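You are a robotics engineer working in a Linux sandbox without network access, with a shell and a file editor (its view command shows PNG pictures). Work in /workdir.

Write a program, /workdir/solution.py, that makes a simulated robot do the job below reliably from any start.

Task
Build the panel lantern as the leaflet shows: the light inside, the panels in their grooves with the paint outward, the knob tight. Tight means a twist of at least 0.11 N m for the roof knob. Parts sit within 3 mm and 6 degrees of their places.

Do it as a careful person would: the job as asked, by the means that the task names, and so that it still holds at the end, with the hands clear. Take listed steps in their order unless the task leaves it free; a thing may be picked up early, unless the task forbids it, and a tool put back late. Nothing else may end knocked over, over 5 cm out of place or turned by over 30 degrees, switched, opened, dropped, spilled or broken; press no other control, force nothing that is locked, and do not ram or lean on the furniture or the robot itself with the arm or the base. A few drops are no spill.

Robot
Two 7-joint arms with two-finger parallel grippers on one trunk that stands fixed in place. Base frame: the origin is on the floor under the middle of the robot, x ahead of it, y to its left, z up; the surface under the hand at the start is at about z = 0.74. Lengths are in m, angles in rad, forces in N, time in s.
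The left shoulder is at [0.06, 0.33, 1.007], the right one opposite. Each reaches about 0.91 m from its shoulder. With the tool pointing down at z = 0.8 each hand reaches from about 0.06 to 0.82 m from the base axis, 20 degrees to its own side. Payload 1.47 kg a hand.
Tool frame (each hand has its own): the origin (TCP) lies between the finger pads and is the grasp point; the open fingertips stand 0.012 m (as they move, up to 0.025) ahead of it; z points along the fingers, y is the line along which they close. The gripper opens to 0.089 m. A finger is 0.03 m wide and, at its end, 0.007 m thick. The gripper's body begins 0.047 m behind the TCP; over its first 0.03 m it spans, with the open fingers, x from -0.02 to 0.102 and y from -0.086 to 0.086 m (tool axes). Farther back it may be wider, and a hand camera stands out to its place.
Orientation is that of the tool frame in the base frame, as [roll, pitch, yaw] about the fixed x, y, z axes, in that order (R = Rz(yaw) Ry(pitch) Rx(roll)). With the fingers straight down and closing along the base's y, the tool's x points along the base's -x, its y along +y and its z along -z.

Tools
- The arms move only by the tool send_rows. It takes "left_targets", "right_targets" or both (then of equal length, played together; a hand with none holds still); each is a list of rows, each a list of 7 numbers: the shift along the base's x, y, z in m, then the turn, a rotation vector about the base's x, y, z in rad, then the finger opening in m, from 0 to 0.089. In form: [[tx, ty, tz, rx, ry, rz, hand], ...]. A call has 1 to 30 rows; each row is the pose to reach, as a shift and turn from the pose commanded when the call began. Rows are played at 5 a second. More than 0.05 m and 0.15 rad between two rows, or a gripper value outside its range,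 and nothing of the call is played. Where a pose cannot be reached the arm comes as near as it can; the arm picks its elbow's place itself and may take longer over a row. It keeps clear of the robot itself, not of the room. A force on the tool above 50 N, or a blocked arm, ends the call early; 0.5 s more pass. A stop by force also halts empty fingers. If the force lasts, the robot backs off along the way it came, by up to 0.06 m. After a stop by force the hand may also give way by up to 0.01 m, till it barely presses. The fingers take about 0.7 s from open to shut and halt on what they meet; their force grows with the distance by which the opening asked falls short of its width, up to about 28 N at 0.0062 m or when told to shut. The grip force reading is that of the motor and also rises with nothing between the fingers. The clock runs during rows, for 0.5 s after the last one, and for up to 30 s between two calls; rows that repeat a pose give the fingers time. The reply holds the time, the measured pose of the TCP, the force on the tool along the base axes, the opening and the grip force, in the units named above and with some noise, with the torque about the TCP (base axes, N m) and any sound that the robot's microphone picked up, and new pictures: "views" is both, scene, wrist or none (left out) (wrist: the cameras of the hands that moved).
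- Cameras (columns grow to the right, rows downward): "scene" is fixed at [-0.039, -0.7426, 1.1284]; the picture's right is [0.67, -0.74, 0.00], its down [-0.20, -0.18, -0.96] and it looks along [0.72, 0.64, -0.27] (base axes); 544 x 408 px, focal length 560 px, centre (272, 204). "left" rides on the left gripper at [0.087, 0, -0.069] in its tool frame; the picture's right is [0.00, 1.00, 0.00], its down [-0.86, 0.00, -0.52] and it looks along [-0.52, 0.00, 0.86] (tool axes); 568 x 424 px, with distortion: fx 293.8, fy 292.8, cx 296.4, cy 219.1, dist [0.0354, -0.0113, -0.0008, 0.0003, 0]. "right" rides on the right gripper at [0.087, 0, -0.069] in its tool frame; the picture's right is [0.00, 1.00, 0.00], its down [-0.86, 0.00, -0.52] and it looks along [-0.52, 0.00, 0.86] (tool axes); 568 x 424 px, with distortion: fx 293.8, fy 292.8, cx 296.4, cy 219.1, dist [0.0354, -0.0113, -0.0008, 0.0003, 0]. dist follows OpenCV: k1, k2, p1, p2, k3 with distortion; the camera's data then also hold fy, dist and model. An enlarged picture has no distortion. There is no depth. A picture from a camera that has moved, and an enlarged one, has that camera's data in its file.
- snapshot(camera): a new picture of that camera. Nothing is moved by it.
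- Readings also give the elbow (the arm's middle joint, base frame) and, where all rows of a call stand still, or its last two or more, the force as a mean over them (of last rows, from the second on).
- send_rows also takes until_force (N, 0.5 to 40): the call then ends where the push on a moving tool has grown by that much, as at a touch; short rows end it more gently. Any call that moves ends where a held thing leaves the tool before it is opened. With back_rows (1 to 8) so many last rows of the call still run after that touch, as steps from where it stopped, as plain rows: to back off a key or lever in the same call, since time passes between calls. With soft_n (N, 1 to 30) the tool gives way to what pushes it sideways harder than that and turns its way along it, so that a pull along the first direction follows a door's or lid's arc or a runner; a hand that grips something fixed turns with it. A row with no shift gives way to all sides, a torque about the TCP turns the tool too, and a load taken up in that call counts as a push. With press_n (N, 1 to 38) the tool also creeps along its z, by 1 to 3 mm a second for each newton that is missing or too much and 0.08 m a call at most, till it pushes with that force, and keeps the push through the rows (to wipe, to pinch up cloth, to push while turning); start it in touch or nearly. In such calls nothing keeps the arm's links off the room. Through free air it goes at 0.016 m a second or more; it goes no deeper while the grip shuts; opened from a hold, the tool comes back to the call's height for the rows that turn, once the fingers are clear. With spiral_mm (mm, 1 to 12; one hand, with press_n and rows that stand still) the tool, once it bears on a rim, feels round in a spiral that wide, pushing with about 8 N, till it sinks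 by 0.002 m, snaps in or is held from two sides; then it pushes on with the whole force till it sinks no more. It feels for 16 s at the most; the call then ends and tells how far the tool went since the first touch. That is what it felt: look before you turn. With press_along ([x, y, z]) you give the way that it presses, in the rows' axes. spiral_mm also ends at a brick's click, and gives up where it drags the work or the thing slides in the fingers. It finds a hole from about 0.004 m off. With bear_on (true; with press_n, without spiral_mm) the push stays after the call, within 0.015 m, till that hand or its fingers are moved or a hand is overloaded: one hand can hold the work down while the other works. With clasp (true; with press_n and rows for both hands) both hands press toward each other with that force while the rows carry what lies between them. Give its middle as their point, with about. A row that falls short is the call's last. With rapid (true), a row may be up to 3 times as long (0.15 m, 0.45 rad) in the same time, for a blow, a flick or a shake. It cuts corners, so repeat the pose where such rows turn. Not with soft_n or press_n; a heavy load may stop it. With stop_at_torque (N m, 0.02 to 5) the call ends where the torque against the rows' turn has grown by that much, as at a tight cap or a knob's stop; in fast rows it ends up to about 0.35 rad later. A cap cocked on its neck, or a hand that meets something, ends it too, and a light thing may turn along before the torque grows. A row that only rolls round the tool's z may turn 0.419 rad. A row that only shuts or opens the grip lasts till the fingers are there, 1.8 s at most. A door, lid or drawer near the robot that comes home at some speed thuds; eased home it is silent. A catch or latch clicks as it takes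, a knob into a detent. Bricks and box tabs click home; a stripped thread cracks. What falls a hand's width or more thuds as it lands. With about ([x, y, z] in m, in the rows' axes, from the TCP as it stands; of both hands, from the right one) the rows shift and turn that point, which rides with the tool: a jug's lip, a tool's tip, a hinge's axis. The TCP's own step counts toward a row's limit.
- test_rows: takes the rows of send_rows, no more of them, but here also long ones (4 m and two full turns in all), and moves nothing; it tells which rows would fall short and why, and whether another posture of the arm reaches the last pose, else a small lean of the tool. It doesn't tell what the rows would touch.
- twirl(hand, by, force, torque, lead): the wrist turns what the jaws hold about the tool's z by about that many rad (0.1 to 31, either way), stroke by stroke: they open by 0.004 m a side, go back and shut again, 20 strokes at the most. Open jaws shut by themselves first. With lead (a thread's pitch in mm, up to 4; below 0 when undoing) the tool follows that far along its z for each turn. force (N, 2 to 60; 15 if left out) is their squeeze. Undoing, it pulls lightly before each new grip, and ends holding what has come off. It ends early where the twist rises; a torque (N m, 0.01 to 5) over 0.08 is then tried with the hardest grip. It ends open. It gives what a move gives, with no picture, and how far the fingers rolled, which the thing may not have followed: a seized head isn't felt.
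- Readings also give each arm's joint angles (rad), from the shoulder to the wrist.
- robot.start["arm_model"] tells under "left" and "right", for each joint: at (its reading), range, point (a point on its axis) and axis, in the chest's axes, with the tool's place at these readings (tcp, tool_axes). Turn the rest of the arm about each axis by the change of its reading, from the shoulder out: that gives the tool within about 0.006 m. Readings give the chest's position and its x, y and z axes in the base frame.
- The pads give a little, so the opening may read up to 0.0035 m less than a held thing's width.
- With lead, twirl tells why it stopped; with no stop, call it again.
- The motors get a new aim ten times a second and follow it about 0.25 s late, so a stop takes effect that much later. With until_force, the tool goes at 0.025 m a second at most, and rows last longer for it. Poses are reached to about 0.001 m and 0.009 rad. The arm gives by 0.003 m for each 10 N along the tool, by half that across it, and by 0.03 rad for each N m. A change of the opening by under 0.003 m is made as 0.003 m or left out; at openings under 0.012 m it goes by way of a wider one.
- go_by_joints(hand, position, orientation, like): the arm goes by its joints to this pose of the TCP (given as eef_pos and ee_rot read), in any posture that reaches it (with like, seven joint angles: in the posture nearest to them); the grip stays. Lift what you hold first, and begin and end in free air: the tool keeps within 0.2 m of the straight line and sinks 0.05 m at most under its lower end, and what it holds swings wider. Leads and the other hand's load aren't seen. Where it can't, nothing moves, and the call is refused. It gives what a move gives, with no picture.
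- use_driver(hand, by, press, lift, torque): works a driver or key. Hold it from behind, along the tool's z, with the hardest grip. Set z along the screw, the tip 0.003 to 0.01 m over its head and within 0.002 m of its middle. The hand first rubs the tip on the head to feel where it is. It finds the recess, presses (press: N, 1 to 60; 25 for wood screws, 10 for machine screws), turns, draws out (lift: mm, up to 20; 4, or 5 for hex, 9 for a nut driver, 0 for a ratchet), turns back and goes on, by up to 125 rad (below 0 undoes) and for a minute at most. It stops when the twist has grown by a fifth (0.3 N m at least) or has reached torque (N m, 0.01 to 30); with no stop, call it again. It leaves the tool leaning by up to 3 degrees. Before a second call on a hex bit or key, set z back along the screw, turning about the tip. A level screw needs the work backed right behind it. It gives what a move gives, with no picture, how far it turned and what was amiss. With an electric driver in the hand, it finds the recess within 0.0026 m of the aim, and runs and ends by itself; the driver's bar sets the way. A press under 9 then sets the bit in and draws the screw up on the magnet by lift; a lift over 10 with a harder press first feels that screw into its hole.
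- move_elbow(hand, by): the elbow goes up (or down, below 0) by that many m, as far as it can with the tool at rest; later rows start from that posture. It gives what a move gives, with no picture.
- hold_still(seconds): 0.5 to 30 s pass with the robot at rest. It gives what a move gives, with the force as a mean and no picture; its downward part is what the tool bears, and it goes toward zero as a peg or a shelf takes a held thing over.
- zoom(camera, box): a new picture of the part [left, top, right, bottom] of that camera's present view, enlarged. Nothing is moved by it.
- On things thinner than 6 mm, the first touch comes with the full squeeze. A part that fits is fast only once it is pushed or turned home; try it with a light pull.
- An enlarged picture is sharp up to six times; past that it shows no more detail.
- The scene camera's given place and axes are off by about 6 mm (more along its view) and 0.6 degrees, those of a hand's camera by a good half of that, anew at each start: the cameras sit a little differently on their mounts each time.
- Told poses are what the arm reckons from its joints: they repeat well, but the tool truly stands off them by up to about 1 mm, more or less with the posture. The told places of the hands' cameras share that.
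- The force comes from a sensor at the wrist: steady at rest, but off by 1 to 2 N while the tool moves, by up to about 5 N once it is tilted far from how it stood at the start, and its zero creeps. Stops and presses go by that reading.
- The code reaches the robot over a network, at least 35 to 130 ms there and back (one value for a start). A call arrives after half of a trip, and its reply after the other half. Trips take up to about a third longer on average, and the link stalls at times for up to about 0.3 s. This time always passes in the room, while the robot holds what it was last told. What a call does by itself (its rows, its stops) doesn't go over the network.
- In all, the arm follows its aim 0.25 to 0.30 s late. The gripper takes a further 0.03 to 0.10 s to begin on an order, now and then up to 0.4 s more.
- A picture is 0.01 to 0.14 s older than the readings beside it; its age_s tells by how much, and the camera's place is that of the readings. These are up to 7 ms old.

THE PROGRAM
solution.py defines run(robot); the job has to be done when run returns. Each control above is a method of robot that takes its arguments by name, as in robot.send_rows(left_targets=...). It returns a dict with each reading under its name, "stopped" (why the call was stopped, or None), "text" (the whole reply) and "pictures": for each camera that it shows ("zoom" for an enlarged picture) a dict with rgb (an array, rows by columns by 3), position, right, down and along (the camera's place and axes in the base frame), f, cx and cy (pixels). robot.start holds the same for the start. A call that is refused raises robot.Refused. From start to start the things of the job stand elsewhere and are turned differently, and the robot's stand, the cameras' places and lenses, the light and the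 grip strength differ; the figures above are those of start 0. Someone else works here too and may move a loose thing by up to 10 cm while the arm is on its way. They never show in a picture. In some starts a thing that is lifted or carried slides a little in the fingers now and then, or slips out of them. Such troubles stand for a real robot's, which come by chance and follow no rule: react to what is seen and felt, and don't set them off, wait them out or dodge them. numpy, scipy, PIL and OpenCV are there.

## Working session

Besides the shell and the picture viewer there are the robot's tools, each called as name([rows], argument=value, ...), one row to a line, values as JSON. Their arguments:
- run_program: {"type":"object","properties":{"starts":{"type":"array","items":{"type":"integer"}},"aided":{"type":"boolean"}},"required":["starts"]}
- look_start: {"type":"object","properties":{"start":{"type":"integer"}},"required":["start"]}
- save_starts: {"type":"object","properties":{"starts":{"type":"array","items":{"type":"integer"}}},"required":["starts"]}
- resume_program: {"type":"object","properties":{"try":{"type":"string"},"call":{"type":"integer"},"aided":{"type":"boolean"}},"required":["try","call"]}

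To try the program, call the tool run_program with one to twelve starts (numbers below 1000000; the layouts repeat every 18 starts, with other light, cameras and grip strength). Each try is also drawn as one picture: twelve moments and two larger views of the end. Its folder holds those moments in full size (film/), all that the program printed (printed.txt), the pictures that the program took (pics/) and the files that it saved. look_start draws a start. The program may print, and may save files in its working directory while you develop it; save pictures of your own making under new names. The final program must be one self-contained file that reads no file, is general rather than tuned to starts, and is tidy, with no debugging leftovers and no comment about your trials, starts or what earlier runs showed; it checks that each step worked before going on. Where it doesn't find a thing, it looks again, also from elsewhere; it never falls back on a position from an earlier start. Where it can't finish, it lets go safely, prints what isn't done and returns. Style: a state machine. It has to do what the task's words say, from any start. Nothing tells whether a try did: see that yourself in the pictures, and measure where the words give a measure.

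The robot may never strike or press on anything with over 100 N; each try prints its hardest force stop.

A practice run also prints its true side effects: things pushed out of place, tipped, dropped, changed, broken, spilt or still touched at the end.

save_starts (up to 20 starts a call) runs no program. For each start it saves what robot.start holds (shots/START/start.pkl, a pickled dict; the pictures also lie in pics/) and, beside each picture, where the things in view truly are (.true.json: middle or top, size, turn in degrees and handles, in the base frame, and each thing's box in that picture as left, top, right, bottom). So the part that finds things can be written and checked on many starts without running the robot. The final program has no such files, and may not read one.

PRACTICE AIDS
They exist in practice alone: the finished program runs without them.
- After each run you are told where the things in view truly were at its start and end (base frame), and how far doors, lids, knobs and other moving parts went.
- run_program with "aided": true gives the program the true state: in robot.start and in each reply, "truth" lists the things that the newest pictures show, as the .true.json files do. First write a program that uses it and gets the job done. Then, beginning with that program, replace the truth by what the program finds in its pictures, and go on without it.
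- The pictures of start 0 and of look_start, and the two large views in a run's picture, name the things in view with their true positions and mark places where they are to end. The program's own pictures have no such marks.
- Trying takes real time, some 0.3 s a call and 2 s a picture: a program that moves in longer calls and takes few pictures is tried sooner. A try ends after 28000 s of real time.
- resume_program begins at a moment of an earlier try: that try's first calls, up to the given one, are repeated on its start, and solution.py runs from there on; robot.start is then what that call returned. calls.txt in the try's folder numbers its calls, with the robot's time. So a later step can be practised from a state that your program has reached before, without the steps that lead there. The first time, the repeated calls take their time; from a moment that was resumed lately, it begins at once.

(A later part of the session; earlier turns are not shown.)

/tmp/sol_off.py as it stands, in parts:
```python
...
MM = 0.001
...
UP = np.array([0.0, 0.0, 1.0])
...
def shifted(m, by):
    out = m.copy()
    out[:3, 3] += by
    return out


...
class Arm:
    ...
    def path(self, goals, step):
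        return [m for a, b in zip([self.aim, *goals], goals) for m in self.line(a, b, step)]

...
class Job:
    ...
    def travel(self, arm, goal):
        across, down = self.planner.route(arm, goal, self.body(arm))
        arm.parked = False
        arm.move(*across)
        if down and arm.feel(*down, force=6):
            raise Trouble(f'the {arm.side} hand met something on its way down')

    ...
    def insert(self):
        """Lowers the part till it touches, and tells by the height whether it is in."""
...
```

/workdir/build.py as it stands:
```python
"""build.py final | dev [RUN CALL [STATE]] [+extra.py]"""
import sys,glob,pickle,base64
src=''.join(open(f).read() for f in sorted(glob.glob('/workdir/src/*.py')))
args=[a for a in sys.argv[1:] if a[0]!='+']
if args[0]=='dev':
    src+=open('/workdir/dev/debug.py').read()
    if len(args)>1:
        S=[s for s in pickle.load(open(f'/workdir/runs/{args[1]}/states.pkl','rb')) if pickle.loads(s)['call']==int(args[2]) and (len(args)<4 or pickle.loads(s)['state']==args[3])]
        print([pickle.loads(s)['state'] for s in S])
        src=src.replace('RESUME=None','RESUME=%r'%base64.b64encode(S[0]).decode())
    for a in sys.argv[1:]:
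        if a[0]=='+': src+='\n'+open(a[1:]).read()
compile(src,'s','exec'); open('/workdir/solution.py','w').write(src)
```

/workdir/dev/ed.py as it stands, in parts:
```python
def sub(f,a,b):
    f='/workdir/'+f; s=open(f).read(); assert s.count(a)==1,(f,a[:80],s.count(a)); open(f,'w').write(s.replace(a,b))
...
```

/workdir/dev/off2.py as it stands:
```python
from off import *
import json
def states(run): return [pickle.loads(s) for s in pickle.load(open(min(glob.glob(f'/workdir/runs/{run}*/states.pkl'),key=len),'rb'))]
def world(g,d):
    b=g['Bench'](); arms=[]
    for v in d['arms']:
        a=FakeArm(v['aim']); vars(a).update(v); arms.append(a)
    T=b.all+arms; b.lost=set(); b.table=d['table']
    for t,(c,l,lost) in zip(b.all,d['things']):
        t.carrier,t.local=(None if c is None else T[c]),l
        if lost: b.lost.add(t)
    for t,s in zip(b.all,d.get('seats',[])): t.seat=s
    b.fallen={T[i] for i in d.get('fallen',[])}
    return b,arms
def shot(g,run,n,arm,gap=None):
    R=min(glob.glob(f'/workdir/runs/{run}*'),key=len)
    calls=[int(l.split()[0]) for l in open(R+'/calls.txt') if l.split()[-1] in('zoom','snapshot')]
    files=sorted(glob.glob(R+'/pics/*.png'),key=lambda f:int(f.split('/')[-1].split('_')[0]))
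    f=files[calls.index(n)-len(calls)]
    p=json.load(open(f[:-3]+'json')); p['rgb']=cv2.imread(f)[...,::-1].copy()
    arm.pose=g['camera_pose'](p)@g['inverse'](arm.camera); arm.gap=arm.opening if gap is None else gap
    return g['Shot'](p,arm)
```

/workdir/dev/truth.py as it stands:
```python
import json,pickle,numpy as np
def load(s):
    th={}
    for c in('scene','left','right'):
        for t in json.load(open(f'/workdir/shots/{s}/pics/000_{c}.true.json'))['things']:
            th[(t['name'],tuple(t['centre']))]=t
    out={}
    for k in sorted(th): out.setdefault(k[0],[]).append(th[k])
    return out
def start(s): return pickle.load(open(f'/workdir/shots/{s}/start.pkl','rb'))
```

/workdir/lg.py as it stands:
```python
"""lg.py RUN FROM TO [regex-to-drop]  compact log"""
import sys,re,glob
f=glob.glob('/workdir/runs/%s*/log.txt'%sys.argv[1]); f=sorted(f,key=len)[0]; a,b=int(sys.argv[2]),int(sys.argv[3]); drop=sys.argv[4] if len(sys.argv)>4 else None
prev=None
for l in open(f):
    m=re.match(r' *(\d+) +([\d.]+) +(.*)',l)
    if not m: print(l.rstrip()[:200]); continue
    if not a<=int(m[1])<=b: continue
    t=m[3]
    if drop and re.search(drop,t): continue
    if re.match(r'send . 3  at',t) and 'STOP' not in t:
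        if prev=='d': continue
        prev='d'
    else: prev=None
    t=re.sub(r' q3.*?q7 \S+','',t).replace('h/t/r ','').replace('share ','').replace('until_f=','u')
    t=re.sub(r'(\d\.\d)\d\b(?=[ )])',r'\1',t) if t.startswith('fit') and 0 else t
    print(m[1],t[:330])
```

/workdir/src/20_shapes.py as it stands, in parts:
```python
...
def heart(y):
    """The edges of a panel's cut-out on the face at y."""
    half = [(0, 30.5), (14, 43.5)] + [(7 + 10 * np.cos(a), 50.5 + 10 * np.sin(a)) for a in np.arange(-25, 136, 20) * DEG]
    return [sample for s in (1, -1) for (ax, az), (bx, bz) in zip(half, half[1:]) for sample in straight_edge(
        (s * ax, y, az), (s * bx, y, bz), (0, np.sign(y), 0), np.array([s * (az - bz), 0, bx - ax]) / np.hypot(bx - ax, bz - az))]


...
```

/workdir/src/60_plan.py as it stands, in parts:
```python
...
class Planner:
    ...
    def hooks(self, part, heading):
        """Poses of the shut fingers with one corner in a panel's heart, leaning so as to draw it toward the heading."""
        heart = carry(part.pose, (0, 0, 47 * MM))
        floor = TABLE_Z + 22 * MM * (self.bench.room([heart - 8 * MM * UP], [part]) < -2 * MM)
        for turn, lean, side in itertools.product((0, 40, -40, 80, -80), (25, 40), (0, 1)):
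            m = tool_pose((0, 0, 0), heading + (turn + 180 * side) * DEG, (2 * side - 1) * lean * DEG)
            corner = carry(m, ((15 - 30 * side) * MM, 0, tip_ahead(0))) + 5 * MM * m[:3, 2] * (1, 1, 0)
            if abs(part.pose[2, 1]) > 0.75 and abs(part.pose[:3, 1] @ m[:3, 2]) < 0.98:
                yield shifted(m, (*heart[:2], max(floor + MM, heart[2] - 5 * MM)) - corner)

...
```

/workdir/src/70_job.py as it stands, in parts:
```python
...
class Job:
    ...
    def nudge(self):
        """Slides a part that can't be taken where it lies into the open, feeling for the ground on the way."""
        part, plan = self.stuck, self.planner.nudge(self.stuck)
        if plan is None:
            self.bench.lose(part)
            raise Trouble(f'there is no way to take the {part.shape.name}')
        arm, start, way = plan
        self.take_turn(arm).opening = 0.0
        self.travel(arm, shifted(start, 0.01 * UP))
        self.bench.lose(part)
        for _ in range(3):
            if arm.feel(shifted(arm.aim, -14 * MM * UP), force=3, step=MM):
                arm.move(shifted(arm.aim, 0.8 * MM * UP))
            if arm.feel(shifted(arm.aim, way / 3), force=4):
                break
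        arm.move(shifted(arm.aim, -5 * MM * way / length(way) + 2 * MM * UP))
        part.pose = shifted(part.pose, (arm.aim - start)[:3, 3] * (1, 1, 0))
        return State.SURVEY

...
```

```bash
cd /workdir && cat src/40_arm.py src/50_bench.py; cat dev/one.py dev/drop.py dev/want.py; cat ev.py
```

```text
# ---------------------------------------------------------------- arms

class Link:
    """The robot and its newest readings."""

    def __init__(self, robot):
        self.robot = robot
        self.readings = robot.start

    def call(self, name, **arguments):
        try:
            reply = getattr(self.robot, name)(**arguments)
        except self.robot.Refused as refusal:
            raise Trouble(f'{name} was refused: {refusal}') from None
        if 'left_eef_pos' in reply:
            self.readings = reply
        return reply


Posture = collections.namedtuple('Posture', 'spare twist bend')


class Arm:
    OPEN = 0.089
    UPPER, FORE = 0.2977, 0.3512
    SPAN = 0.646            # shoulder to wrist, all but stretched
    TOOL = 0.2467           # wrist to TCP, along the tool
    CRANK = 0.076           # wrist to TCP, across the tool
    MOST_TWIST = 2.45       # of the last joint

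    def __init__(self, link, side):
        self.link, self.side = link, side
        self.sign = 1 if side == 'left' else -1
        start = link.robot.start
        self.shoulder = np.add(start['chest position'], start['arm_model'][side]['point'][0])
        self.lens = {key: start['pictures'][side][key] for key in ('f', 'cx', 'cy')}
        self.picture_size = np.array(start['pictures'][side]['rgb'].shape[1::-1])
        self.camera = inverse(self.pose) @ camera_pose(start['pictures'][side])
        self.mount = np.eye(4)          # the camera's true pose in its told frame
        self.calibrated = self.parked = self.fell_short = False
        self.table_colour = None
        self.dice = np.random.default_rng(0)
        self.opening = self.OPEN
        self.aim = self.pose            # the commanded pose

    def reading(self, name):
        return np.array(self.link.readings[f'{self.side}_{name}'])

    @property
    def pose(self):
        m = pose(self.reading('eef_pos'))
        m[:3, :3] = Rotation.from_euler('xyz', self.reading('ee_rot')).as_matrix()
        return m

    @property
    def gap(self):
        return float(self.reading('finger_gap'))

    def bearing(self, place):
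        return np.arctan2(place[1] - self.shoulder[1], place[0] - self.shoulder[0])

    def posture(self, m):
        """With the elbow on top: the reach left over, the last joint's twist and the wrist's downward bend."""
        line = m[:3, 3] - self.TOOL * m[:3, 2] - self.shoulder
        x, y, z = line @ m[:3, :3]
        wrist = line - self.CRANK * m[:3, :2] @ (x, y) / np.hypot(x, y)
        span, level = length(wrist), np.hypot(*wrist[:2])
        corner = np.arccos(np.clip((span ** 2 + self.FORE ** 2 - self.UPPER ** 2) / (2 * span * self.FORE), -1, 1))
        forearm_dip = corner + 0.22 - np.arctan2(wrist[2], level)
        tool_dip = np.arctan2(-m[2, 2], m[:2, 2] @ wrist[:2] / level)
        return Posture(self.SPAN - span, np.arctan2(y, x), tool_dip - forearm_dip)

    def reaches(self, m, spare=0.0):
        posture = self.posture(m)
        return posture.spare >= spare and abs(posture.twist) <= self.MOST_TWIST

    @property
    def wound_up(self):
        """Whether the elbow or the wrist has wandered far from its usual posture."""
        joints = self.reading('joint angles')
        return self.fell_short or np.abs(joints[[0, 2, 4]]).max() > 1.8 or joints[5] < 0

    def inward(self, m):
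        way = (self.shoulder - m[:3, 3]) * (1, 1, 0)
        return way / length(way)

    def drawn_in(self, m, spare=0.008):
        """The pose, moved level toward the shoulder as far as the reach needs."""
        for step in np.arange(0, 0.3, 0.004):
            nearer = shifted(m, step * self.inward(m))
            if self.posture(nearer).spare >= spare:
                return nearer
        raise Trouble('a pose is out of reach')

    def line(self, a, b, step, turn_step=0.13):
        """Poses from a to b, turning the way round that the last joint allows."""
        first, last = tool_angles(a), tool_angles(b)
        for angles, m in ((first, a), (last, b)):
            bearing = self.bearing(m[:3, 3])
            angles[0] = bearing + wrap(angles[0] - bearing)
        way = b[:3, 3] - a[:3, 3]
        count = int(max(1, np.ceil(length(way) / step - 0.01), np.ceil(length(last - first) / turn_step)))
        return [tool_pose(a[:3, 3] + way * k / count, *(first + (last - first) * k / count))
                for k in range(1, count + 1)]

    def play(self, path, opening=None, **options):
        """Goes through the poses; returns why it stopped early, or None."""
        if opening is not None:
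            self.opening = float(np.clip(opening, 0, self.OPEN))
        while path:
            if length((path[0] - self.aim)[:3, 3]) > 0.045 or length(turn_between(self.aim, path[0])) > 0.145:
                path = self.line(self.aim, path[0], 0.02) + path[1:]
            rows = []
            for m in path[:30]:
                turn = turn_between(self.aim, m)
                if rows and length(turn) > 2.8:
                    break
                rows.append([float(v) for v in (*(m[:3, 3] - self.aim[:3, 3]), *turn, self.opening)])
            reply = self.link.call('send_rows', **{f'{self.side}_targets': rows}, **options)
            asked, got = path[len(rows) - 1], self.pose
            astray = length((got - asked)[:3, 3]) > 2.5 * MM or length(turn_between(asked, got)) > 0.016
            self.aim = got if astray or reply['stopped'] else asked
            if reply['stopped']:
                return reply['stopped']
            path = path[len(rows):]
        return None

    def path(self, goals, step):
        return [m for a, b in zip([self.aim, *goals], goals) for m in self.line(a, b, step)]

    def move(self, *goals, step=0.035):
        """Goes through free air by way of the goals and comes to rest."""
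        for may_retry in (True, False):
            stopped = self.play(self.path(goals, step) + [goals[-1]])
            if not stopped and length(self.pose[:3, 3] - goals[-1][:3, 3]) < 4 * MM:
                return
            if stopped or not may_retry:
                self.fell_short = not stopped
                raise Trouble(f'the {self.side} hand did not arrive: {stopped or "out of reach"}')
            self.link.call('move_elbow', hand=self.side, by=0.15)       # a lowered elbow shortens the reach
            self.aim, goals = self.pose, goals[-1:]

    def feel(self, *goals, force, step=5 * MM):
        """Goes slowly by way of the goals; tells whether a touch stopped it."""
        before, way = self.reading('contact_force'), (goals[-1] - self.aim)[:3, 3]
        stopped = self.play(self.path(goals, step), until_force=force)
        if stopped and 'left the tool' in stopped:
            raise Trouble(f'the {self.side} hand lost what it held')
        if (before - self.reading('contact_force')) @ way > 0.75 * force * length(way):
            self.aim, stopped = self.pose, 'a touch at the very end'
        return stopped is not None

    def home_in(self, goal, points, tolerance):
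        """Brings points (in the tool frame) to where they are at the goal, seen from above.

        The arm takes poses only in steps of about 1 mm and half a degree, but tells them more finely.
        So poses near the goal are tried until one is good.
        """
        middle, bias = pose(carry(goal, points).mean(0)), np.zeros(3)
        for attempt in range(16):
            miss = (carry(self.pose, points) - carry(goal, points)) * (1, 1, 0)
            if abs(self.pose[2, 3] - goal[2, 3]) < 1.2 * MM and np.abs(miss).max() < tolerance * (1 + attempt / 20):
                return
            bias += 0.4 * miss.mean(0) * (attempt > 0)
            lean = pose(turn=self.dice.uniform(-0.35, 0.35, 3) * DEG * (attempt > 0))
            near = shifted(middle @ lean @ inverse(middle) @ goal, -bias)
            self.move(shifted(near, self.dice.uniform((-1, -1, 1), (1, 1, 2)) * MM), near)

    def set_fingers(self, opening):
        self.play([self.aim], opening)

    def twirl(self, by, torque):
        """Turns what the jaws hold along an M8 thread; tells whether the twist rose to the torque."""
        stopped = self.link.call('twirl', hand=self.side, by=by, lead=float(1.25 * np.sign(by)), torque=torque)['stopped']
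        self.aim, self.opening = self.pose, self.gap
        return stopped is not None and 'twist' in stopped

    def unwind(self, goal):
        """Goes to the goal by the joints, into the posture with the elbow on top; stays if there is no such way."""
        bearing = self.bearing(goal[:3, 3])
        like = [-self.sign * bearing, 0.1, 0, 1.8, 0, 1.3, self.sign * wrap(tool_angles(goal)[0] - bearing)]
        with contextlib.suppress(Trouble):
            self.link.call('go_by_joints', hand=self.side, position=goal[:3, 3].tolist(), like=[float(v) for v in like],
                           orientation=Rotation.from_matrix(goal[:3, :3]).as_euler('xyz').tolist())
        self.aim, self.fell_short = self.pose, False

    def snapshot(self):
        return Shot(self.link.call('snapshot', camera=self.side)['pictures'][self.side], self)

    def zoom(self, points, margin=10):
        """An enlarged picture that holds the points."""
        local = carry(inverse(self.pose @ self.camera @ self.mount), points)
        pixels = local[:, :2] / np.maximum(local[:, 2:], 0.01) * self.lens['f'] + (self.lens['cx'], self.lens['cy'])
        low, high = (np.clip(p, 0, self.picture_size) for p in (pixels.min(0) - margin, pixels.max(0) + margin))
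        size = self.picture_size * max(((high - low) / self.picture_size).max(), 0.2)
        low = np.clip((low + high - size) / 2, 0, self.picture_size - size)
        reply = self.link.call('zoom', camera=self.side, box=[int(v) for v in (*low, *(low + size))])
        return Shot(reply['pictures']['zoom'], self)

    def looking_at(self, point, heading, tilt, distance):
        """The tool pose that has the point in the middle of the picture, or above it where the wrist bends no further."""
        eye = point - distance * (tool_pose(point, heading, tilt) @ self.camera)[:3, 2]
        for less in np.arange(0, 26, 5) * DEG:
            m = tool_pose(point, heading, tilt - less)
            m = shifted(m, eye - (m @ self.camera)[:3, 3])
            if self.posture(m).bend > 0.2:
                break
        return m

# ---------------------------------------------------------------- the bench

class Bench:
    """Where everything is, and how much room is left between the things."""

    def __init__(self):
        loose = [Thing(shape, np.eye(4)) for shape in (BASE, ROOF, PANEL_BLOCK, POST_BLOCK, LIGHT, KNOB, LEAFLET)]
        self.base, self.roof, self.panel_block, self.post_block, self.light, self.knob, self.leaflet = loose
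        self.posts = [Thing(POST, m, self.post_block) for m in POST_HOLES]
        self.panels = [Thing(PANEL, m, self.panel_block) for m in PANEL_SLOTS]
        self.all = loose + self.posts + self.panels
        self.parts = [self.light, self.roof, self.knob] + self.posts + self.panels
        self.lost = set(loose)
        self.fallen = set()     # those of the lost that may lie anyhow
        self.table = None       # its outline

    def things(self, but=()):
        """All whose place is known."""
        return [t for t in self.all if t not in self.lost and t not in but and not any(map(t.rides_on, self.lost))]

    def lose(self, part):
        part.ride_with(None)
        self.lost.add(part)
        self.fallen.add(part)

    def gaps(self, points, but=(), most=0.03):
        """The distance from each point to the nearest thing, up to `most`."""
        points = np.asarray(points)
        gaps = np.full(len(points), most)
        for thing in self.things(but):
            m, solids = thing.pose, thing.shape.solids
            local = carry(inverse(m), points)
            near = ((local > solids[:, 0].min(0) - most) & (local < solids[:, 1].max(0) + most)).all(1)
            if near.any():
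                gaps[near] = np.minimum(gaps[near], distance_to(points[near], m, solids))
        return gaps

    def room(self, points, but=(), most=0.03):
        return self.gaps(points, but, most).min(initial=most)

    def is_free(self, points, part):
        """Which points of a hand have room beside them, and a little under them."""
        return (self.gaps(points + 1.7 * MM * UP, [part], 3 * MM) >= 2 * MM) & (points[:, 2] > TABLE_Z + 0.3 * MM)

    def free_height(self):
        """Above it nothing stands but the leaflet."""
        tops = [t.points[:, 2].max() for t in self.things([self.leaflet]) if not isinstance(t.carrier, Arm)]
        return max(tops + [TABLE_Z + 0.125]) + 0.018

    def inside_table(self, points):
        return min(cv2.pointPolygonTest(self.table, (float(x), float(y)), True) for x, y in points[:, :2])

    def outline_table(self, shots):
        plane = grid(np.arange(0.3, 0.95, 0.003), np.arange(-0.7, 0.5, 0.003), TABLE_Z)
        green = 0
        for shot in shots:
            pixels = shot.project(plane)
            green = green | (shot.sample(shot.colours['table'], pixels) > 0.7) & shot.inside(pixels)
        green = cv2.morphologyEx(green.astype(np.uint8), cv2.MORPH_OPEN, np.ones((9, 9)))
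        count, patches, stats, _ = cv2.connectedComponentsWithStats(green)
        if count < 2:
            raise Trouble('the table is not seen')
        largest = patches == 1 + stats[1:, cv2.CC_STAT_AREA].argmax()
        self.table = cv2.convexHull(plane[largest][:, :2].astype(np.float32))

    def fit(self, shots, thing, slack=ON_TABLE, reach=3 * MM):
        """Fits a thing near its known pose; once panels hide the base, it counts as one with all that is built on it."""
        is_walled = any(t.seat is not None for t in self.panels)
        riders = [t for t in self.all if t.rides_on(thing) and t.seat is not None and is_walled]
        shape = thing.shape.joined([(t.shape, inverse(thing.pose) @ t.expected) for t in riders])
        leans = (0, 1.4, -1.4, 2.8, -2.8, 4.2, -4.2, 6, -6, 8, -8) if shape is PANEL else [0]      # its edges lie close together
        guesses = [thing.expected @ pose(turn=(lean * DEG, 0, 0)) for lean in leans]
        level = inverse(shifted(thing.pose, -thing.place))
        return best_fit(shots, shape, guesses, slack, self.things(riders + [thing]), reach, level)

    def refit(self, shots, thing, *limits, share=0.6):
        """Corrects a thing's pose by the pictures; tells whether they show it there."""
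        result = self.fit(shots, thing, *limits)
        if result.share >= share and result.count >= 12:
            thing.pose = result.pose
            return True
        return False

    def find(self, shots, thing, low=(0.4, -0.6), high=(0.9, 0.36)):
        """Looks for a loose thing between two corners; tells whether it was found."""
        shape, before, options = thing.shape, thing.pose, []
        self.lost.discard(thing)
        riders = [t for t in self.all if t.rides_on(thing)]
        if thing is self.leaflet:
            options = [(score, m) for m, score in
                       search(shots, shape, (0.7, -0.3), (0.95, 0.3), np.arange(-20, 21, 2) * DEG, 1) if score > 0.4]
        else:
            probes = [(colour, np.round(carry(t.local, p), 3)) for t in riders for colour, p in t.shape.probes]
            if self.roof in riders:
                places = [(m @ inverse(ROOF_SEAT), score) for m, score in search(shots, ROOF, low, high, z=TABLE_Z + ROOF_SEAT[2, 3])]
            else:
                places = search(shots, shape, low, high, most=5, more_probes=probes)
            for m, score in places:
                if shape.period:
                    m = m @ upright(0, 0, 0, -shape.period * round(wrap(yaw_of(m) - yaw_of(before)) / shape.period))
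                thing.pose = m
                if score < 0.3 or self.room(thing.points, riders + [thing, self.leaflet]) < -0.009:
                    continue
                for shot, reach in itertools.product(shots, (3 * MM, 7 * MM)):
                    found, share, count = self.fit([shot], thing, ON_TABLE, reach)
                    if share >= 0.6 and count >= 0.25 * len(shape.edges) and score * share > 0.3:
                        options.append((score * share * count / (count + 20), found))
        thing.pose = max(options, key=lambda option: option[0])[1] if options else before
        if not options:
            self.lost.add(thing)
        return bool(options)

    def unexplained(self, cloud):
        """The points of a cloud that lie over the table and belong to no known thing."""
        clear = (self.gaps(cloud[:, 0]) > 3.3 * MM) & (cloud[:, 0, 2] < TABLE_Z + 0.18)
        if self.leaflet not in self.lost:
            clear &= distance_to(cloud[:, 0], self.leaflet.pose, LEAFLET.solids) > 0.012
        return cloud[[bool(ok) and self.inside_table(point[None]) > -0.02 for ok, point in zip(clear, cloud[:, 0])]]

    def locate(self, part, shots, cloud, hunches):
        """The merit and the pose of the best explanation of a cloud and its pictures by a lost part."""
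        shape, things = part.shape, self.things()

        def judge(guess):
            m, share, count = fit(shots, shape, guess, freedom(3, 3, 3, 4, 4, 4), things, 3 * MM, pose(shape.middle))
            sunk = max(0, TABLE_Z - carry(m, shape.skin)[:, 2].min())
            if (any(t.shape is shape and length(t.middle - carry(m, shape.middle)) < 7 * MM for t in things)
                    or self.room([carry(m, shape.middle)]) < -3 * MM or sunk > 4 * MM):
                return 0.0, m
            covered = (np.abs(distance_to(cloud[:, 0], m, shape.solids)) < 2.5 * MM).sum()
            return share * count / (count + 60) * max((covered + 5) / (covered + 15), 0.8 * share ** 2), shifted(m, sunk * UP)

        guesses = hunches + [m for clump in clumps(cloud)[:4] for m in poses_in(clump, shape)]
        if not guesses:
            return 0.0, None
        merit, best = max(map(judge, guesses), key=lambda option: option[0])
        return max(map(judge, lookalikes(shape, best)), key=lambda option: option[0]) if merit > 0.3 else (merit, best)
_ck=Job.check
def _check(self):
    r=_ck(self); log('STOP AFTER CHECK'); return State.END
Job.check=_check
_DICE=[None]; _DROPPED=set()
def _force_drop(self):
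    """opens the fingers somewhere on the way"""
    m=self.move; arm=self.take_turn(m.arm); dice=_DICE[0]
    hover=shifted(m.target@inverse(m.part.local),(m.entry+8*MM)*UP)
    route=self.planner.route(arm,hover,self.body(arm)); path=arm.path(route[0]+route[1],0.035)
    k=int(dice.integers(len(path))); n=len(path); path=(path+[path[-1]]*2)[:k+2]
    if k>26: arm.play(path[:k-26]); path=path[k-26:]; k=26
    rows=[[*map(float,(p-arm.aim)[:3,3]),*map(float,turn_between(arm.aim,p)),0.0 if i<k else min(.089,m.grasp.width+0.008)] for i,p in enumerate(path)]
    self.link.call('send_rows',**{arm.side+'_targets':rows[:30]}); arm.aim=arm.pose; arm.opening=0.0; arm.set_fingers(0)
    log('FORCED DROP',m.part.shape.name,k,'of',n)
    raise Trouble('forced drop')
_al=Job.align
def _align(self):
    m=self.move
    if _DICE[0] is None: _DICE[0]=np.random.default_rng(int(self.arms[1].mount[0,3]*1e7)%100000+globals().get('SEED',0))
    if m.part not in _DROPPED and m.host in (self.bench.base,self.bench.roof):
        _DROPPED.add(m.part)
        if _DICE[0].random()<ODDS[m.part.shape.name]: _force_drop(self)
    return _al(self)
Job.align=_align
_ch=Job.choose
def _choose(self):
    if self.link.readings['time_s']>CAP: log('CAPPED'); return State.FINISH
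    return _ch(self)
Job.choose=_choose
ODDS=dict(light=.5,post=.2,panel=.45,roof=.8,knob=.3); CAP=2000
"""ev.py RUN [FROM TO]  event summary"""
import sys,re,glob
f=min(glob.glob('/workdir/runs/%s*/log.txt'%sys.argv[1]),key=len); a,b=(int(sys.argv[2]),int(sys.argv[3])) if len(sys.argv)>2 else (0,9999)
out=[]
for l in open(f):
    m=re.match(r' *(\d+) +([\d.]+) +(.*)',l)
    if not m or not a<=int(m[1])<=b: continue
    t=m[3].strip()
    if t.startswith('LOCATE'):
        t=re.sub(r'LOCATE \w+ merit (\S+) cloud \d+',r'L \1',t)
        if out and out[-1][1].startswith('L '): t2=out.pop()[1]; t='L '+'/'.join(t2.split()[1:2]+[t[2:]])
    elif t.startswith('PLAN'):
        if re.search('lean [0-3] to (base|roof)',t): t='>'+t.split()[1]
        else: t=t[5:]
    elif t.startswith('TROUBLE'): t='!'+re.sub(r'did not arrive: stopped in row.*(left the tool).*',r'\1',t[8:])[:45]
    elif t.startswith(('NUDGE','DRAG','CAPPED')): t=t.split()[0]
    elif t.startswith('RESULT') and 'RELEASE' not in t and 'SCREW' not in t: t='x'+t.split()[-1]
    else: continue
    out.append((m[1],t))
print('; '.join((n+' ' if t[0]!='x' else '')+t for n,t in out))
```

```bash
cd /workdir && cp -r src /tmp/src_bak6 && python3 ev.py 028_start9 380 520; python3 build.py dev 028_start9 448 CHOOSE +dev/one.py
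```

```text
404 >panel; 448 L 0.69/0.68/0.71 mid 686 79 754 lean 74 T -0.1 -0.6 0.1 y-1 t74; 448 NUDGE; 448 !there is no way to take the panel; 452 NUDGE; 452 !there is no way to take the panel; 456 NUDGE; 456 !there is no way to take the panel; 460 NUDGE; 460 !there is no way to take the panel; 464 NUDGE; 464 !there is no way to take the panel; 468 NUDGE; 468 !there is no way to take the panel; 472 NUDGE; 472 !there is no way to take the panel; 476 NUDGE; 476 !there is no way to take the panel; 480 NUDGE; 480 !there is no way to take the panel
['CHOOSE']
```

resume_program(try="028_start9", call=448, aided=true)

```text
start 9: the program ran to its end; ended at 1666 s after 373 calls; force stops 0; side effects: none; picture: runs/031_start9/film.png
truly, at the start (base frame, m): lantern base middle [0.629, -0.02, 0.751], turned -168.0 degrees; battery tea light middle [0.479, 0.265, 0.758], turned -89.0 degrees; grooved post middle [0.608, -0.225, 0.806], turned -79.0 degrees; grooved post middle [0.619, -0.284, 0.806], turned 101.0 degrees; grooved post middle [0.667, -0.214, 0.806], turned 11.0 degrees; grooved post middle [0.678, -0.273, 0.806], turned -169.0 degrees; poured panel middle [0.576, 0.14, 0.792], turned -67.0 degrees; poured panel middle [0.62, 0.158, 0.792], turned -67.0 degrees; poured panel middle [0.659, 0.175, 0.792], turned -67.0 degrees; poured panel middle [0.703, 0.193, 0.792], turned -67.0 degrees; lantern roof middle [0.489, -0.316, 0.76], turned 93.0 degrees; roof knob middle [0.663, -0.399, 0.754], turned -88.0 degrees; peg board middle [0.618, 0.715, 0.753], turned -90.0 degrees
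truly, at the end (base frame, m): lantern base middle [0.608, -0.011, 0.751], turned -164.0 degrees; battery tea light middle [0.608, -0.01, 0.774], turned -109.0 degrees; grooved post middle [0.637, 0.042, 0.806], turned -162.0 degrees; grooved post middle [0.555, 0.018, 0.806], turned -74.0 degrees; grooved post middle [0.579, -0.065, 0.806], turned 16.0 degrees; grooved post middle [0.662, -0.041, 0.806], turned 106.0 degrees; poured panel middle [0.595, 0.03, 0.806], turned -164.0 degrees; poured panel middle [0.567, -0.024, 0.806], turned -74.0 degrees; poured panel middle [0.621, -0.053, 0.806], turned 16.0 degrees; poured panel middle [0.65, 0.001, 0.806], turned 106.0 degrees; lantern roof middle [0.489, -0.316, 0.76], turned 93.0 degrees; roof knob middle [0.663, -0.399, 0.754], turned -88.0 degrees; slotted block middle [0.639, 0.166, 0.751], turned -67.0 degrees; post block middle [0.643, -0.249, 0.752], turned -79.0 degrees; lantern leaflet middle [0.898, 0.036, 0.873], turned -91.0 degrees
```

```bash
cd /workdir && python3 ev.py 031_start9; ls runs/031_start9 | head -5
```

```text
450 NUDGE; 487 L 0.78/0.72 mid 689 77 754 lean 75 T 0.2 0.7 -0.6 y-0 t74; 489 NUDGE; 536 L 0.74/0.62/0.68 mid 689 77 754 lean 75 T 0.9 -0.3 -0.6 y-0 t74; 538 NUDGE; 575 L 0.65/0.70 mid 690 77 754 lean 74 T 0.4 -0.1 -1.0 y-1 t74; 577 NUDGE; 614 L 0.80/0.77 mid 690 77 754 lean 75 T 0.1 0.4 -0.6 y-1 t74; 616 NUDGE; 657 L 0.69/0.70/0.71 mid 691 77 754 lean 75 T 0.3 0.2 -0.6 y-1 t75; 659 NUDGE; 699 L 0.45/0.79 mid 693 76 753 lean 75 T 0.0 -0.3 -0.2 y-1 t75; 701 NUDGE; 748 L 0.75/0.70/0.70 mid 697 76 742 lean 90 T 1.1 -0.3 -0.5 y-1 t90; 750 NUDGE; 787 L 0.71/0.74 mid 725 74 743 lean 89 T 0.4 0.2 -0.7 y0 t90; 789 panel lean 90 to hand right then base w 75 ov 8
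calls.txt
film
film.png
log.txt
ov_450.jpg
```

View /workdir/runs/031_start9/film.png

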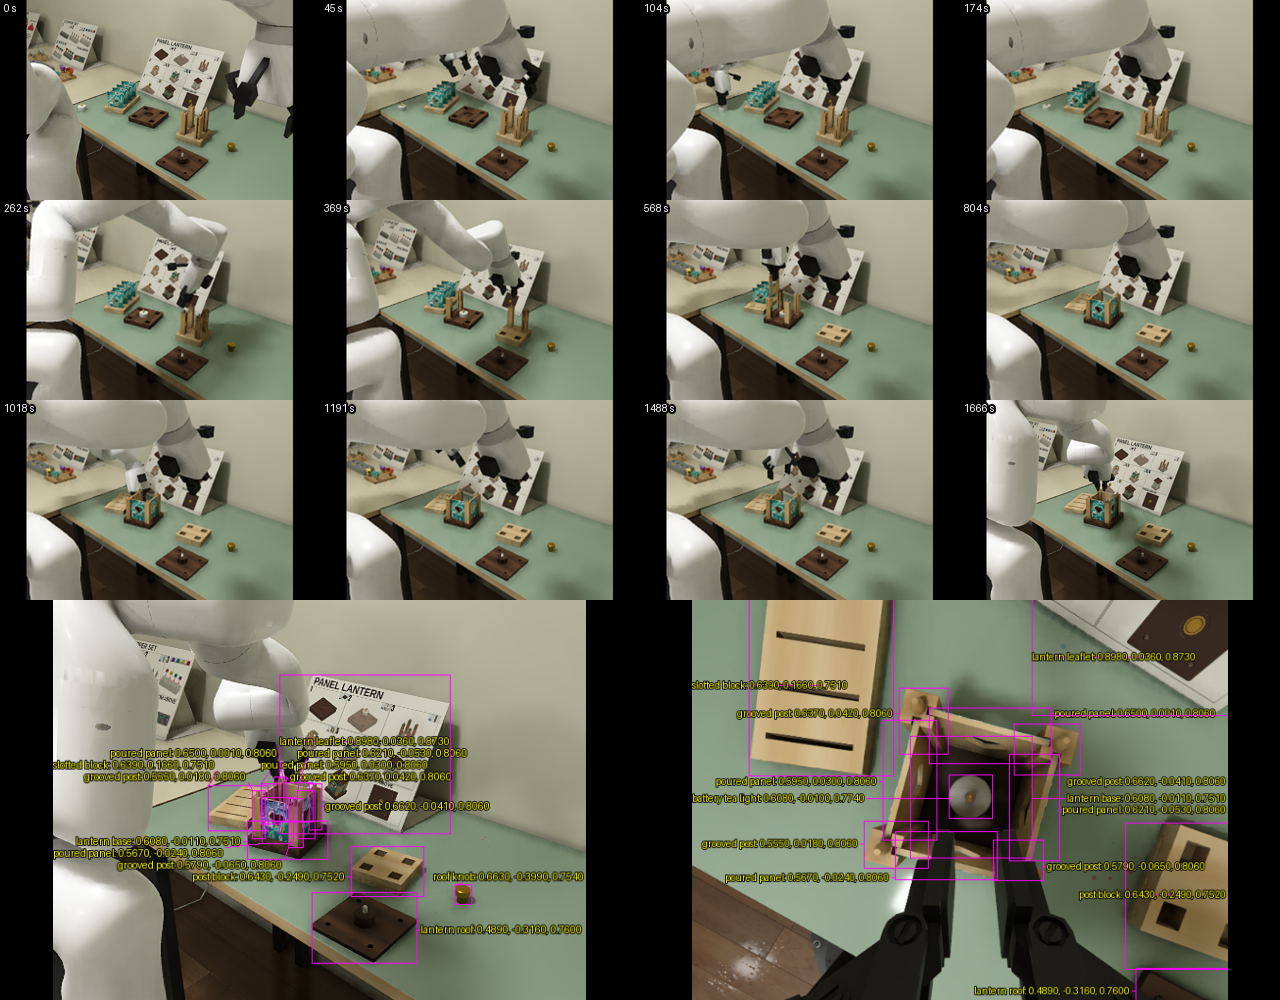

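```bash
cd /workdir && python3 lg.py 031_start9 448 462 | cut -c1-220; sed -n 449,462p runs/031_start9/calls.txt | cut -c1-260; cat dev/debug.py | sed -n 1,200p | grep -n "nudge" 
```

```text
448 CHOOSE panel 4 
449 send l 12  at 670.3 97.2 969.1 -21.1 30.1 -0.1 F [ 0.3 -0.6  0.5] Tz 0.0 gap 88.9 
450 fit panel [450] 0.84 n 89 d (0.04 0.10 -0.06 | -0.84 0.10 -0.02) at 727.1 89.3 741.6 T 0.0 -0.7 0.9 y-1 t74
450 PAINT bare 0.02 n 336 eye -0.318
450 PAINT T 0.0 -0.7 0.9 y-1 t74
450 NUDGE panel 4 
451 send l 17  at 682.2 77.2 910.6 79.9 -25.0 0.1 F [ 0.5 -0.7  0.6] Tz -0.04 gap 0.0 
452 send l 25 u6 at 683.4 77.1 787.8 79.9 -25.0 -0.0 F [ 0.2 -0.5  1. ] Tz -0.02 gap 0.0 
453 send l 14 u3 at 684.0 77.8 778.7 79.9 -25.0 0.1 F [ 0.3 -0.8  1.9] Tz -0.01 gap 0.0 STOP row 13 (left hand): the force on the tool changed by as muc
454 send l 2  at 683.0 76.9 779.5 79.9 -25.0 0.1 F [ 0.  -0.5  1.1] Tz -0.01 gap 0.0 
455 send l 3 u4 at 695.1 77.2 779.4 79.9 -25.0 -0.0 F [ 0.1 -0.6  0.7] Tz -0.02 gap 0.0 
456 send l 14 u3 at 695.3 77.4 778.9 79.9 -25.0 0.1 F [-0.1 -0.7  0.5] Tz 0.0 gap 0.0 STOP row 4 (left hand): the force on the tool changed by as much
457 send l 2  at 695.5 77.1 780.3 79.9 -25.0 -0.0 F [-0.1 -0.6  0.5] Tz -0.01 gap 0.0 
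458 send l 3 u4 at 707.3 77.2 779.3 79.8 -24.9 0.1 F [ 0.3 -0.9  0.7] Tz -0.03 gap 0.0 
459 send l 14 u3 at 707.6 77.2 779.0 79.8 -25.0 0.1 F [-0.2 -0.8  1.2] Tz 0.0 gap 0.0 STOP row 5 (left hand): the force on the tool changed by as much
460 send l 2  at 706.8 76.8 780.1 79.9 -25.0 -0.0 F [ 0.4 -0.7  0.6] Tz -0.04 gap 0.0 
461 send l 3 u4 at 719.3 77.1 779.6 79.9 -25.0 -0.0 F [ 0.  -0.8  0.4] Tz -0.01 gap 0.0 
462 send l 2  at 714.1 77.3 782.1 79.9 -25.0 -0.0 F [-0.1 -0.9  0.4] Tz -0.02 gap 0.0 
462 SURVEY panel 4 
449 772.7 s send_rows
450 772.8 s zoom
451 780.1 s send_rows
452 785.7 s send_rows
453 788.8 s send_rows
454 789.9 s send_rows
455 791.1 s send_rows
456 792.4 s send_rows
457 793.4 s send_rows
458 794.7 s send_rows
459 796.2 s send_rows
460 797.3 s send_rows
461 798.6 s send_rows
462 799.7 s send_rows
```

```bash
cd /workdir && ls runs/031_start9/ov_* | head -30 | tr '\n' ' '; ls runs/031_start9/pics | head -20 | tr '\n' ' '; cat dev/t14.py; cat dev/t9.py
```

```text
runs/031_start9/ov_450.jpg runs/031_start9/ov_464.jpg runs/031_start9/ov_466.jpg runs/031_start9/ov_473.jpg runs/031_start9/ov_475.jpg runs/031_start9/ov_477.jpg runs/031_start9/ov_483.jpg runs/031_start9/ov_485.jpg runs/031_start9/ov_487.jpg runs/031_start9/ov_489.jpg runs/031_start9/ov_503.jpg runs/031_start9/ov_505.jpg runs/031_start9/ov_512.jpg runs/031_start9/ov_514.jpg runs/031_start9/ov_516.jpg runs/031_start9/ov_522.jpg runs/031_start9/ov_524.jpg runs/031_start9/ov_526.jpg runs/031_start9/ov_532.jpg runs/031_start9/ov_534.jpg runs/031_start9/ov_536.jpg runs/031_start9/ov_538.jpg runs/031_start9/ov_552.jpg runs/031_start9/ov_554.jpg runs/031_start9/ov_561.jpg runs/031_start9/ov_563.jpg runs/031_start9/ov_565.jpg runs/031_start9/ov_571.jpg runs/031_start9/ov_573.jpg runs/031_start9/ov_575.jpg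 494_zoom.json 494_zoom.png 496_zoom.json 496_zoom.png 511_left.json 511_left.png 513_right.json 513_right.png 516_zoom.json 516_zoom.png 518_zoom.json 518_zoom.png 520_zoom.json 520_zoom.png 522_zoom.json 522_zoom.png 524_zoom.json 524_zoom.png 526_zoom.json 526_zoom.png from t9 import *
ims=[]
for run,call in (('028_start13',274),('028_start14',245),('028_start14',403),('028_start15',695),('028_start6',319),('028_start8',1023),('028_start9',448),('028_start8',1053)):
    d=[s for s in states(run) if s['call']==call and s['state']=='CHOOSE'][0]; b,P=planner(d)
    part=[p for p in b.panels if p.carrier is None and p not in b.lost and lean_of(p.pose)>10*DEG][-1]
    part.pose=shifted(part.pose,max(0,TABLE_Z-part.points[:,2].min())*UP)
    t=time.time(); W=P.ways_out(part); r=P.nudge(part); t=time.time()-t
    im=np.full((460,500,3),255,np.uint8); px=lambda p:np.c_[(0.3-p[:,1])*1000,(0.85-p[:,0])*1000].astype(np.int32)
    cv2.polylines(im,[px(b.table.reshape(-1,2))],True,(0,160,0))
    for th in b.things():
        if th is b.leaflet: pts=th.points[th.points[:,2]<0.77]
        else: pts=th.points
        cv2.polylines(im,[cv2.convexHull(px(pts))],True,(0,0,255) if th is part else (0,0,0))
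    hi=part.points[part.points[:,2].argmax()]; cv2.circle(im,tuple(px(hi[None])[0].tolist()),4,(0,0,255))
    for w in W[:6]: cv2.line(im,*map(tuple,px(np.array([part.middle,part.middle+w])).tolist()),(200,200,0))
    if r:
        a,m,w=r; cv2.arrowedLine(im,*map(tuple,px(np.array([part.middle,part.middle+w])).tolist()),(255,0,0),2)
        cv2.line(im,*map(tuple,px(carry(m,[(0,0,.025),(0,0,-.1)])).tolist()),(255,0,255),2)
    cv2.putText(im,'%s %d'%(run[4:],call),(5,20),0,.6,(0,0,0)); ims.append(im)
    print(run,call,len(W),r and (a.side,np.degrees(tool_angles(m)).round(),(w*1000).round(),'%.0f mm from heart'%(1000*length(carry(m,(0,0,.0247))-part.middle))),'%.1fs'%t)
cv2.imwrite('/tmp/m.png',np.vstack([np.hstack(ims[:4]),np.hstack(ims[4:])]))
from off2 import *
g=load(); globals().update({k:v for k,v in g.items() if k[0]!='_'})
import truth
def planner(d):
    b,arms=world(g,d)
    class R: pass
    r=R(); r.start=truth.start(5); link=Link(r); A=[Arm(link,'left'),Arm(link,'right')]
    for a,v in zip(A,d['arms']): a.shoulder=v['shoulder']
    return b,Planner(b,A)
if __name__=='__main__':
  for d in (states('026_start5')[-2],[s for s in states('027_start1') if s['state']=='NUDGE'][0]):
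    b,P=planner(d)
    part=[p for p in b.panels if p.seat is None][0]; print(part.middle,np.degrees(lean_of(part.pose)),part.pose[2,:3],b.panel_block.place,b.base.place)
    t=time.time(); print([w[:2].round(2).tolist() for w in P.ways_out(part)[:5]]); a,m,way=P.nudge(part); print(a.side,m[:3,3],np.degrees(tool_angles(m)),way,time.time()-t)
```

View /workdir/runs/031_start9/ov_450.jpg

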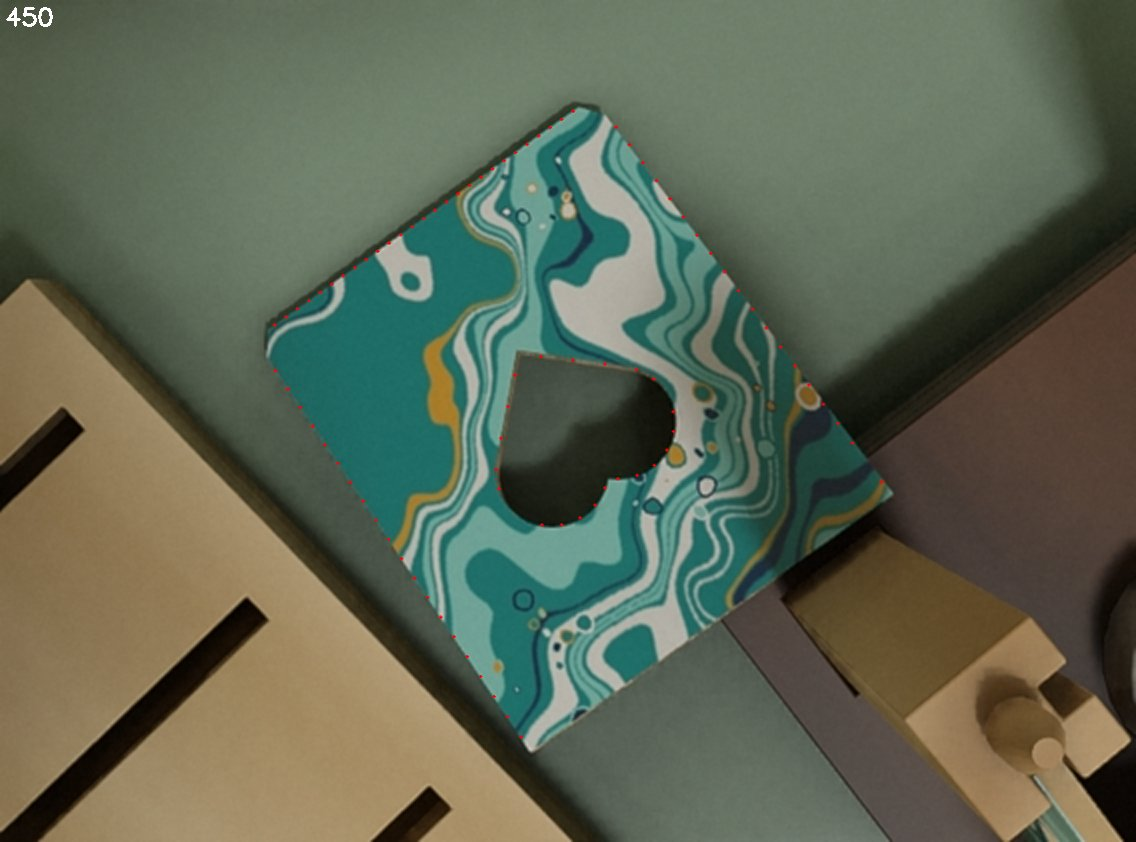

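```bash
cd /workdir && cat dev/ed.py && cat > dev/e14.py <<'E'
import sys; sys.path.insert(0,'dev')
from ed import *
sub(P,"max(floor + MM, heart[2] - 5 * MM))","max(floor + MM, heart[2] - 0.01))")
sub(J,"self.travel(arm, shifted(start, 0.01 * UP))","self.travel(arm, shifted(start, 0.016 * UP))")
sub(J,"shifted(arm.aim, -14 * MM * UP), force=3, step=MM)","shifted(arm.aim, -0.02 * UP), force=3, step=MM)")
E
python3 dev/e14.py; python3 ev.py 028_start8 600 1100; echo; python3 ev.py 028_start10
```

```text
def sub(f,a,b):
    f='/workdir/'+f; s=open(f).read(); assert s.count(a)==1,(f,a[:80],s.count(a)); open(f,'w').write(s.replace(a,b))
def cut(f,a,z,b):
    """replace from a up to (not including) z"""
    f='/workdir/'+f; s=open(f).read(); assert s.count(a)==1,(f,a[:80],s.count(a)); i=s.index(a); j=s.index(z,i+1) if z else len(s); open(f,'w').write(s[:i]+b+s[j:])
G,S,V,A,B,P,J,D='src/10_geometry.py','src/20_shapes.py','src/30_vision.py','src/40_arm.py','src/50_bench.py','src/60_plan.py','src/70_job.py','dev/debug.py'
609 >panel; 644 >panel; 688 L 0.30/0.30/0.68 mid 650 147 792 lean 2 T -0.7 0.0 -0.0 y-180 t2; 690 >panel; x85.7; x86.0; x-7.0; x-6.8; 795 !the left hand did not arrive: out of reach; x-6.8; 849 !the left hand did not arrive: out of reach; 891 !the panel is not where it was; 926 L 0.27/0.33/0.69 mid 572 191 799 lean 13 T -0.0 -0.2 -0.5 y-0 t12; 926 panel lean 13 to panel block w 75 ov 30; 949 >panel; 979 panel lean 6 to base w 4 ov 28; 1023 L 0.72/0.68/0.64 mid 711 42 754 lean 105 T -0.5 0.5 0.1 y1 t106; 1023 NUDGE; 1053 L 0.74/0.73 mid 705 48 756 lean 107 T -0.2 0.2 -1.0 y-180 t107; 1053 CAPPED

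28 DRAG; 40 >light; 84 L 0.65/0.63/0.67 mid 598 0 774 lean 1 T -0.1 -0.5 0.2 y-0 t0; 88 >post; 136 >post; 180 L 0.24/0.27/0.78 mid 612 -58 820 lean 1 T -0.8 0.2 -0.3 y1 t0; 182 >post; 234 >post; 260 >post; 307 >panel; 351 L 0.67/0.63/0.62 mid 565 144 761 lean 105 T 0.8 0.2 1.0 y180 t106; 351 panel lean 105 to panel block w 75 ov 26; 398 panel lean 4 to base w 4 ov 28; 452 >panel; 482 >panel; 526 L 0.67/0.63/0.61 mid 608 123 763 lean 90 T 0.1 -0.6 1.1 y0 t90; 526 panel lean 90 to panel block w 75 ov 10; 553 !send_rows was refused: row 1 steps farther th; 568 !send_rows was refused: row 1 steps farther th; 610 L 0.72/0.69/0.64 mid 481 121 741 lean 90 T 0.4 -0.2 1.1 y-0 t90; 610 panel lean 90 to panel block w 75 ov 10; 621 !the panel is not where it was; 656 L 0.34/0.68/0.65 mid 480 122 740 lean 90 T 0.4 -0.3 1.5 y0 t90; 656 panel lean 90 to panel block w 75 ov 10; 665 !the panel is not where it was; 700 L 0.72/0.66/0.65 mid 477 125 741 lean 90 T 0.0 -1.0 1.3 y-0 t90; 700 panel lean 90 to panel block w 75 ov 10; 711 !the panel is not where it was; 746 L 0.72/0.65/0.65 mid 478 125 741 lean 90 T -0.6 -1.1 1.4 y-0 t90; 749 panel lean 4 to panel block w 75 ov 30; 772 panel lean 5 to base w 4 ov 28; 1082 L 0.22/0.28/0.28/0.27/0.21/0.27/0.30/0.25/0.20/0.18/0.21/0.22/0.29/0.28/0.37/0.29/0.26/0.29/0.24/0.43/0.40/0.13/0.22/0.27/0.45/0.00/0.12/0.12/0.14 mid 774 -356 786 lean 11 T -158.3 396.1 20.2 y169 t0; 1082 CAPPED
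```

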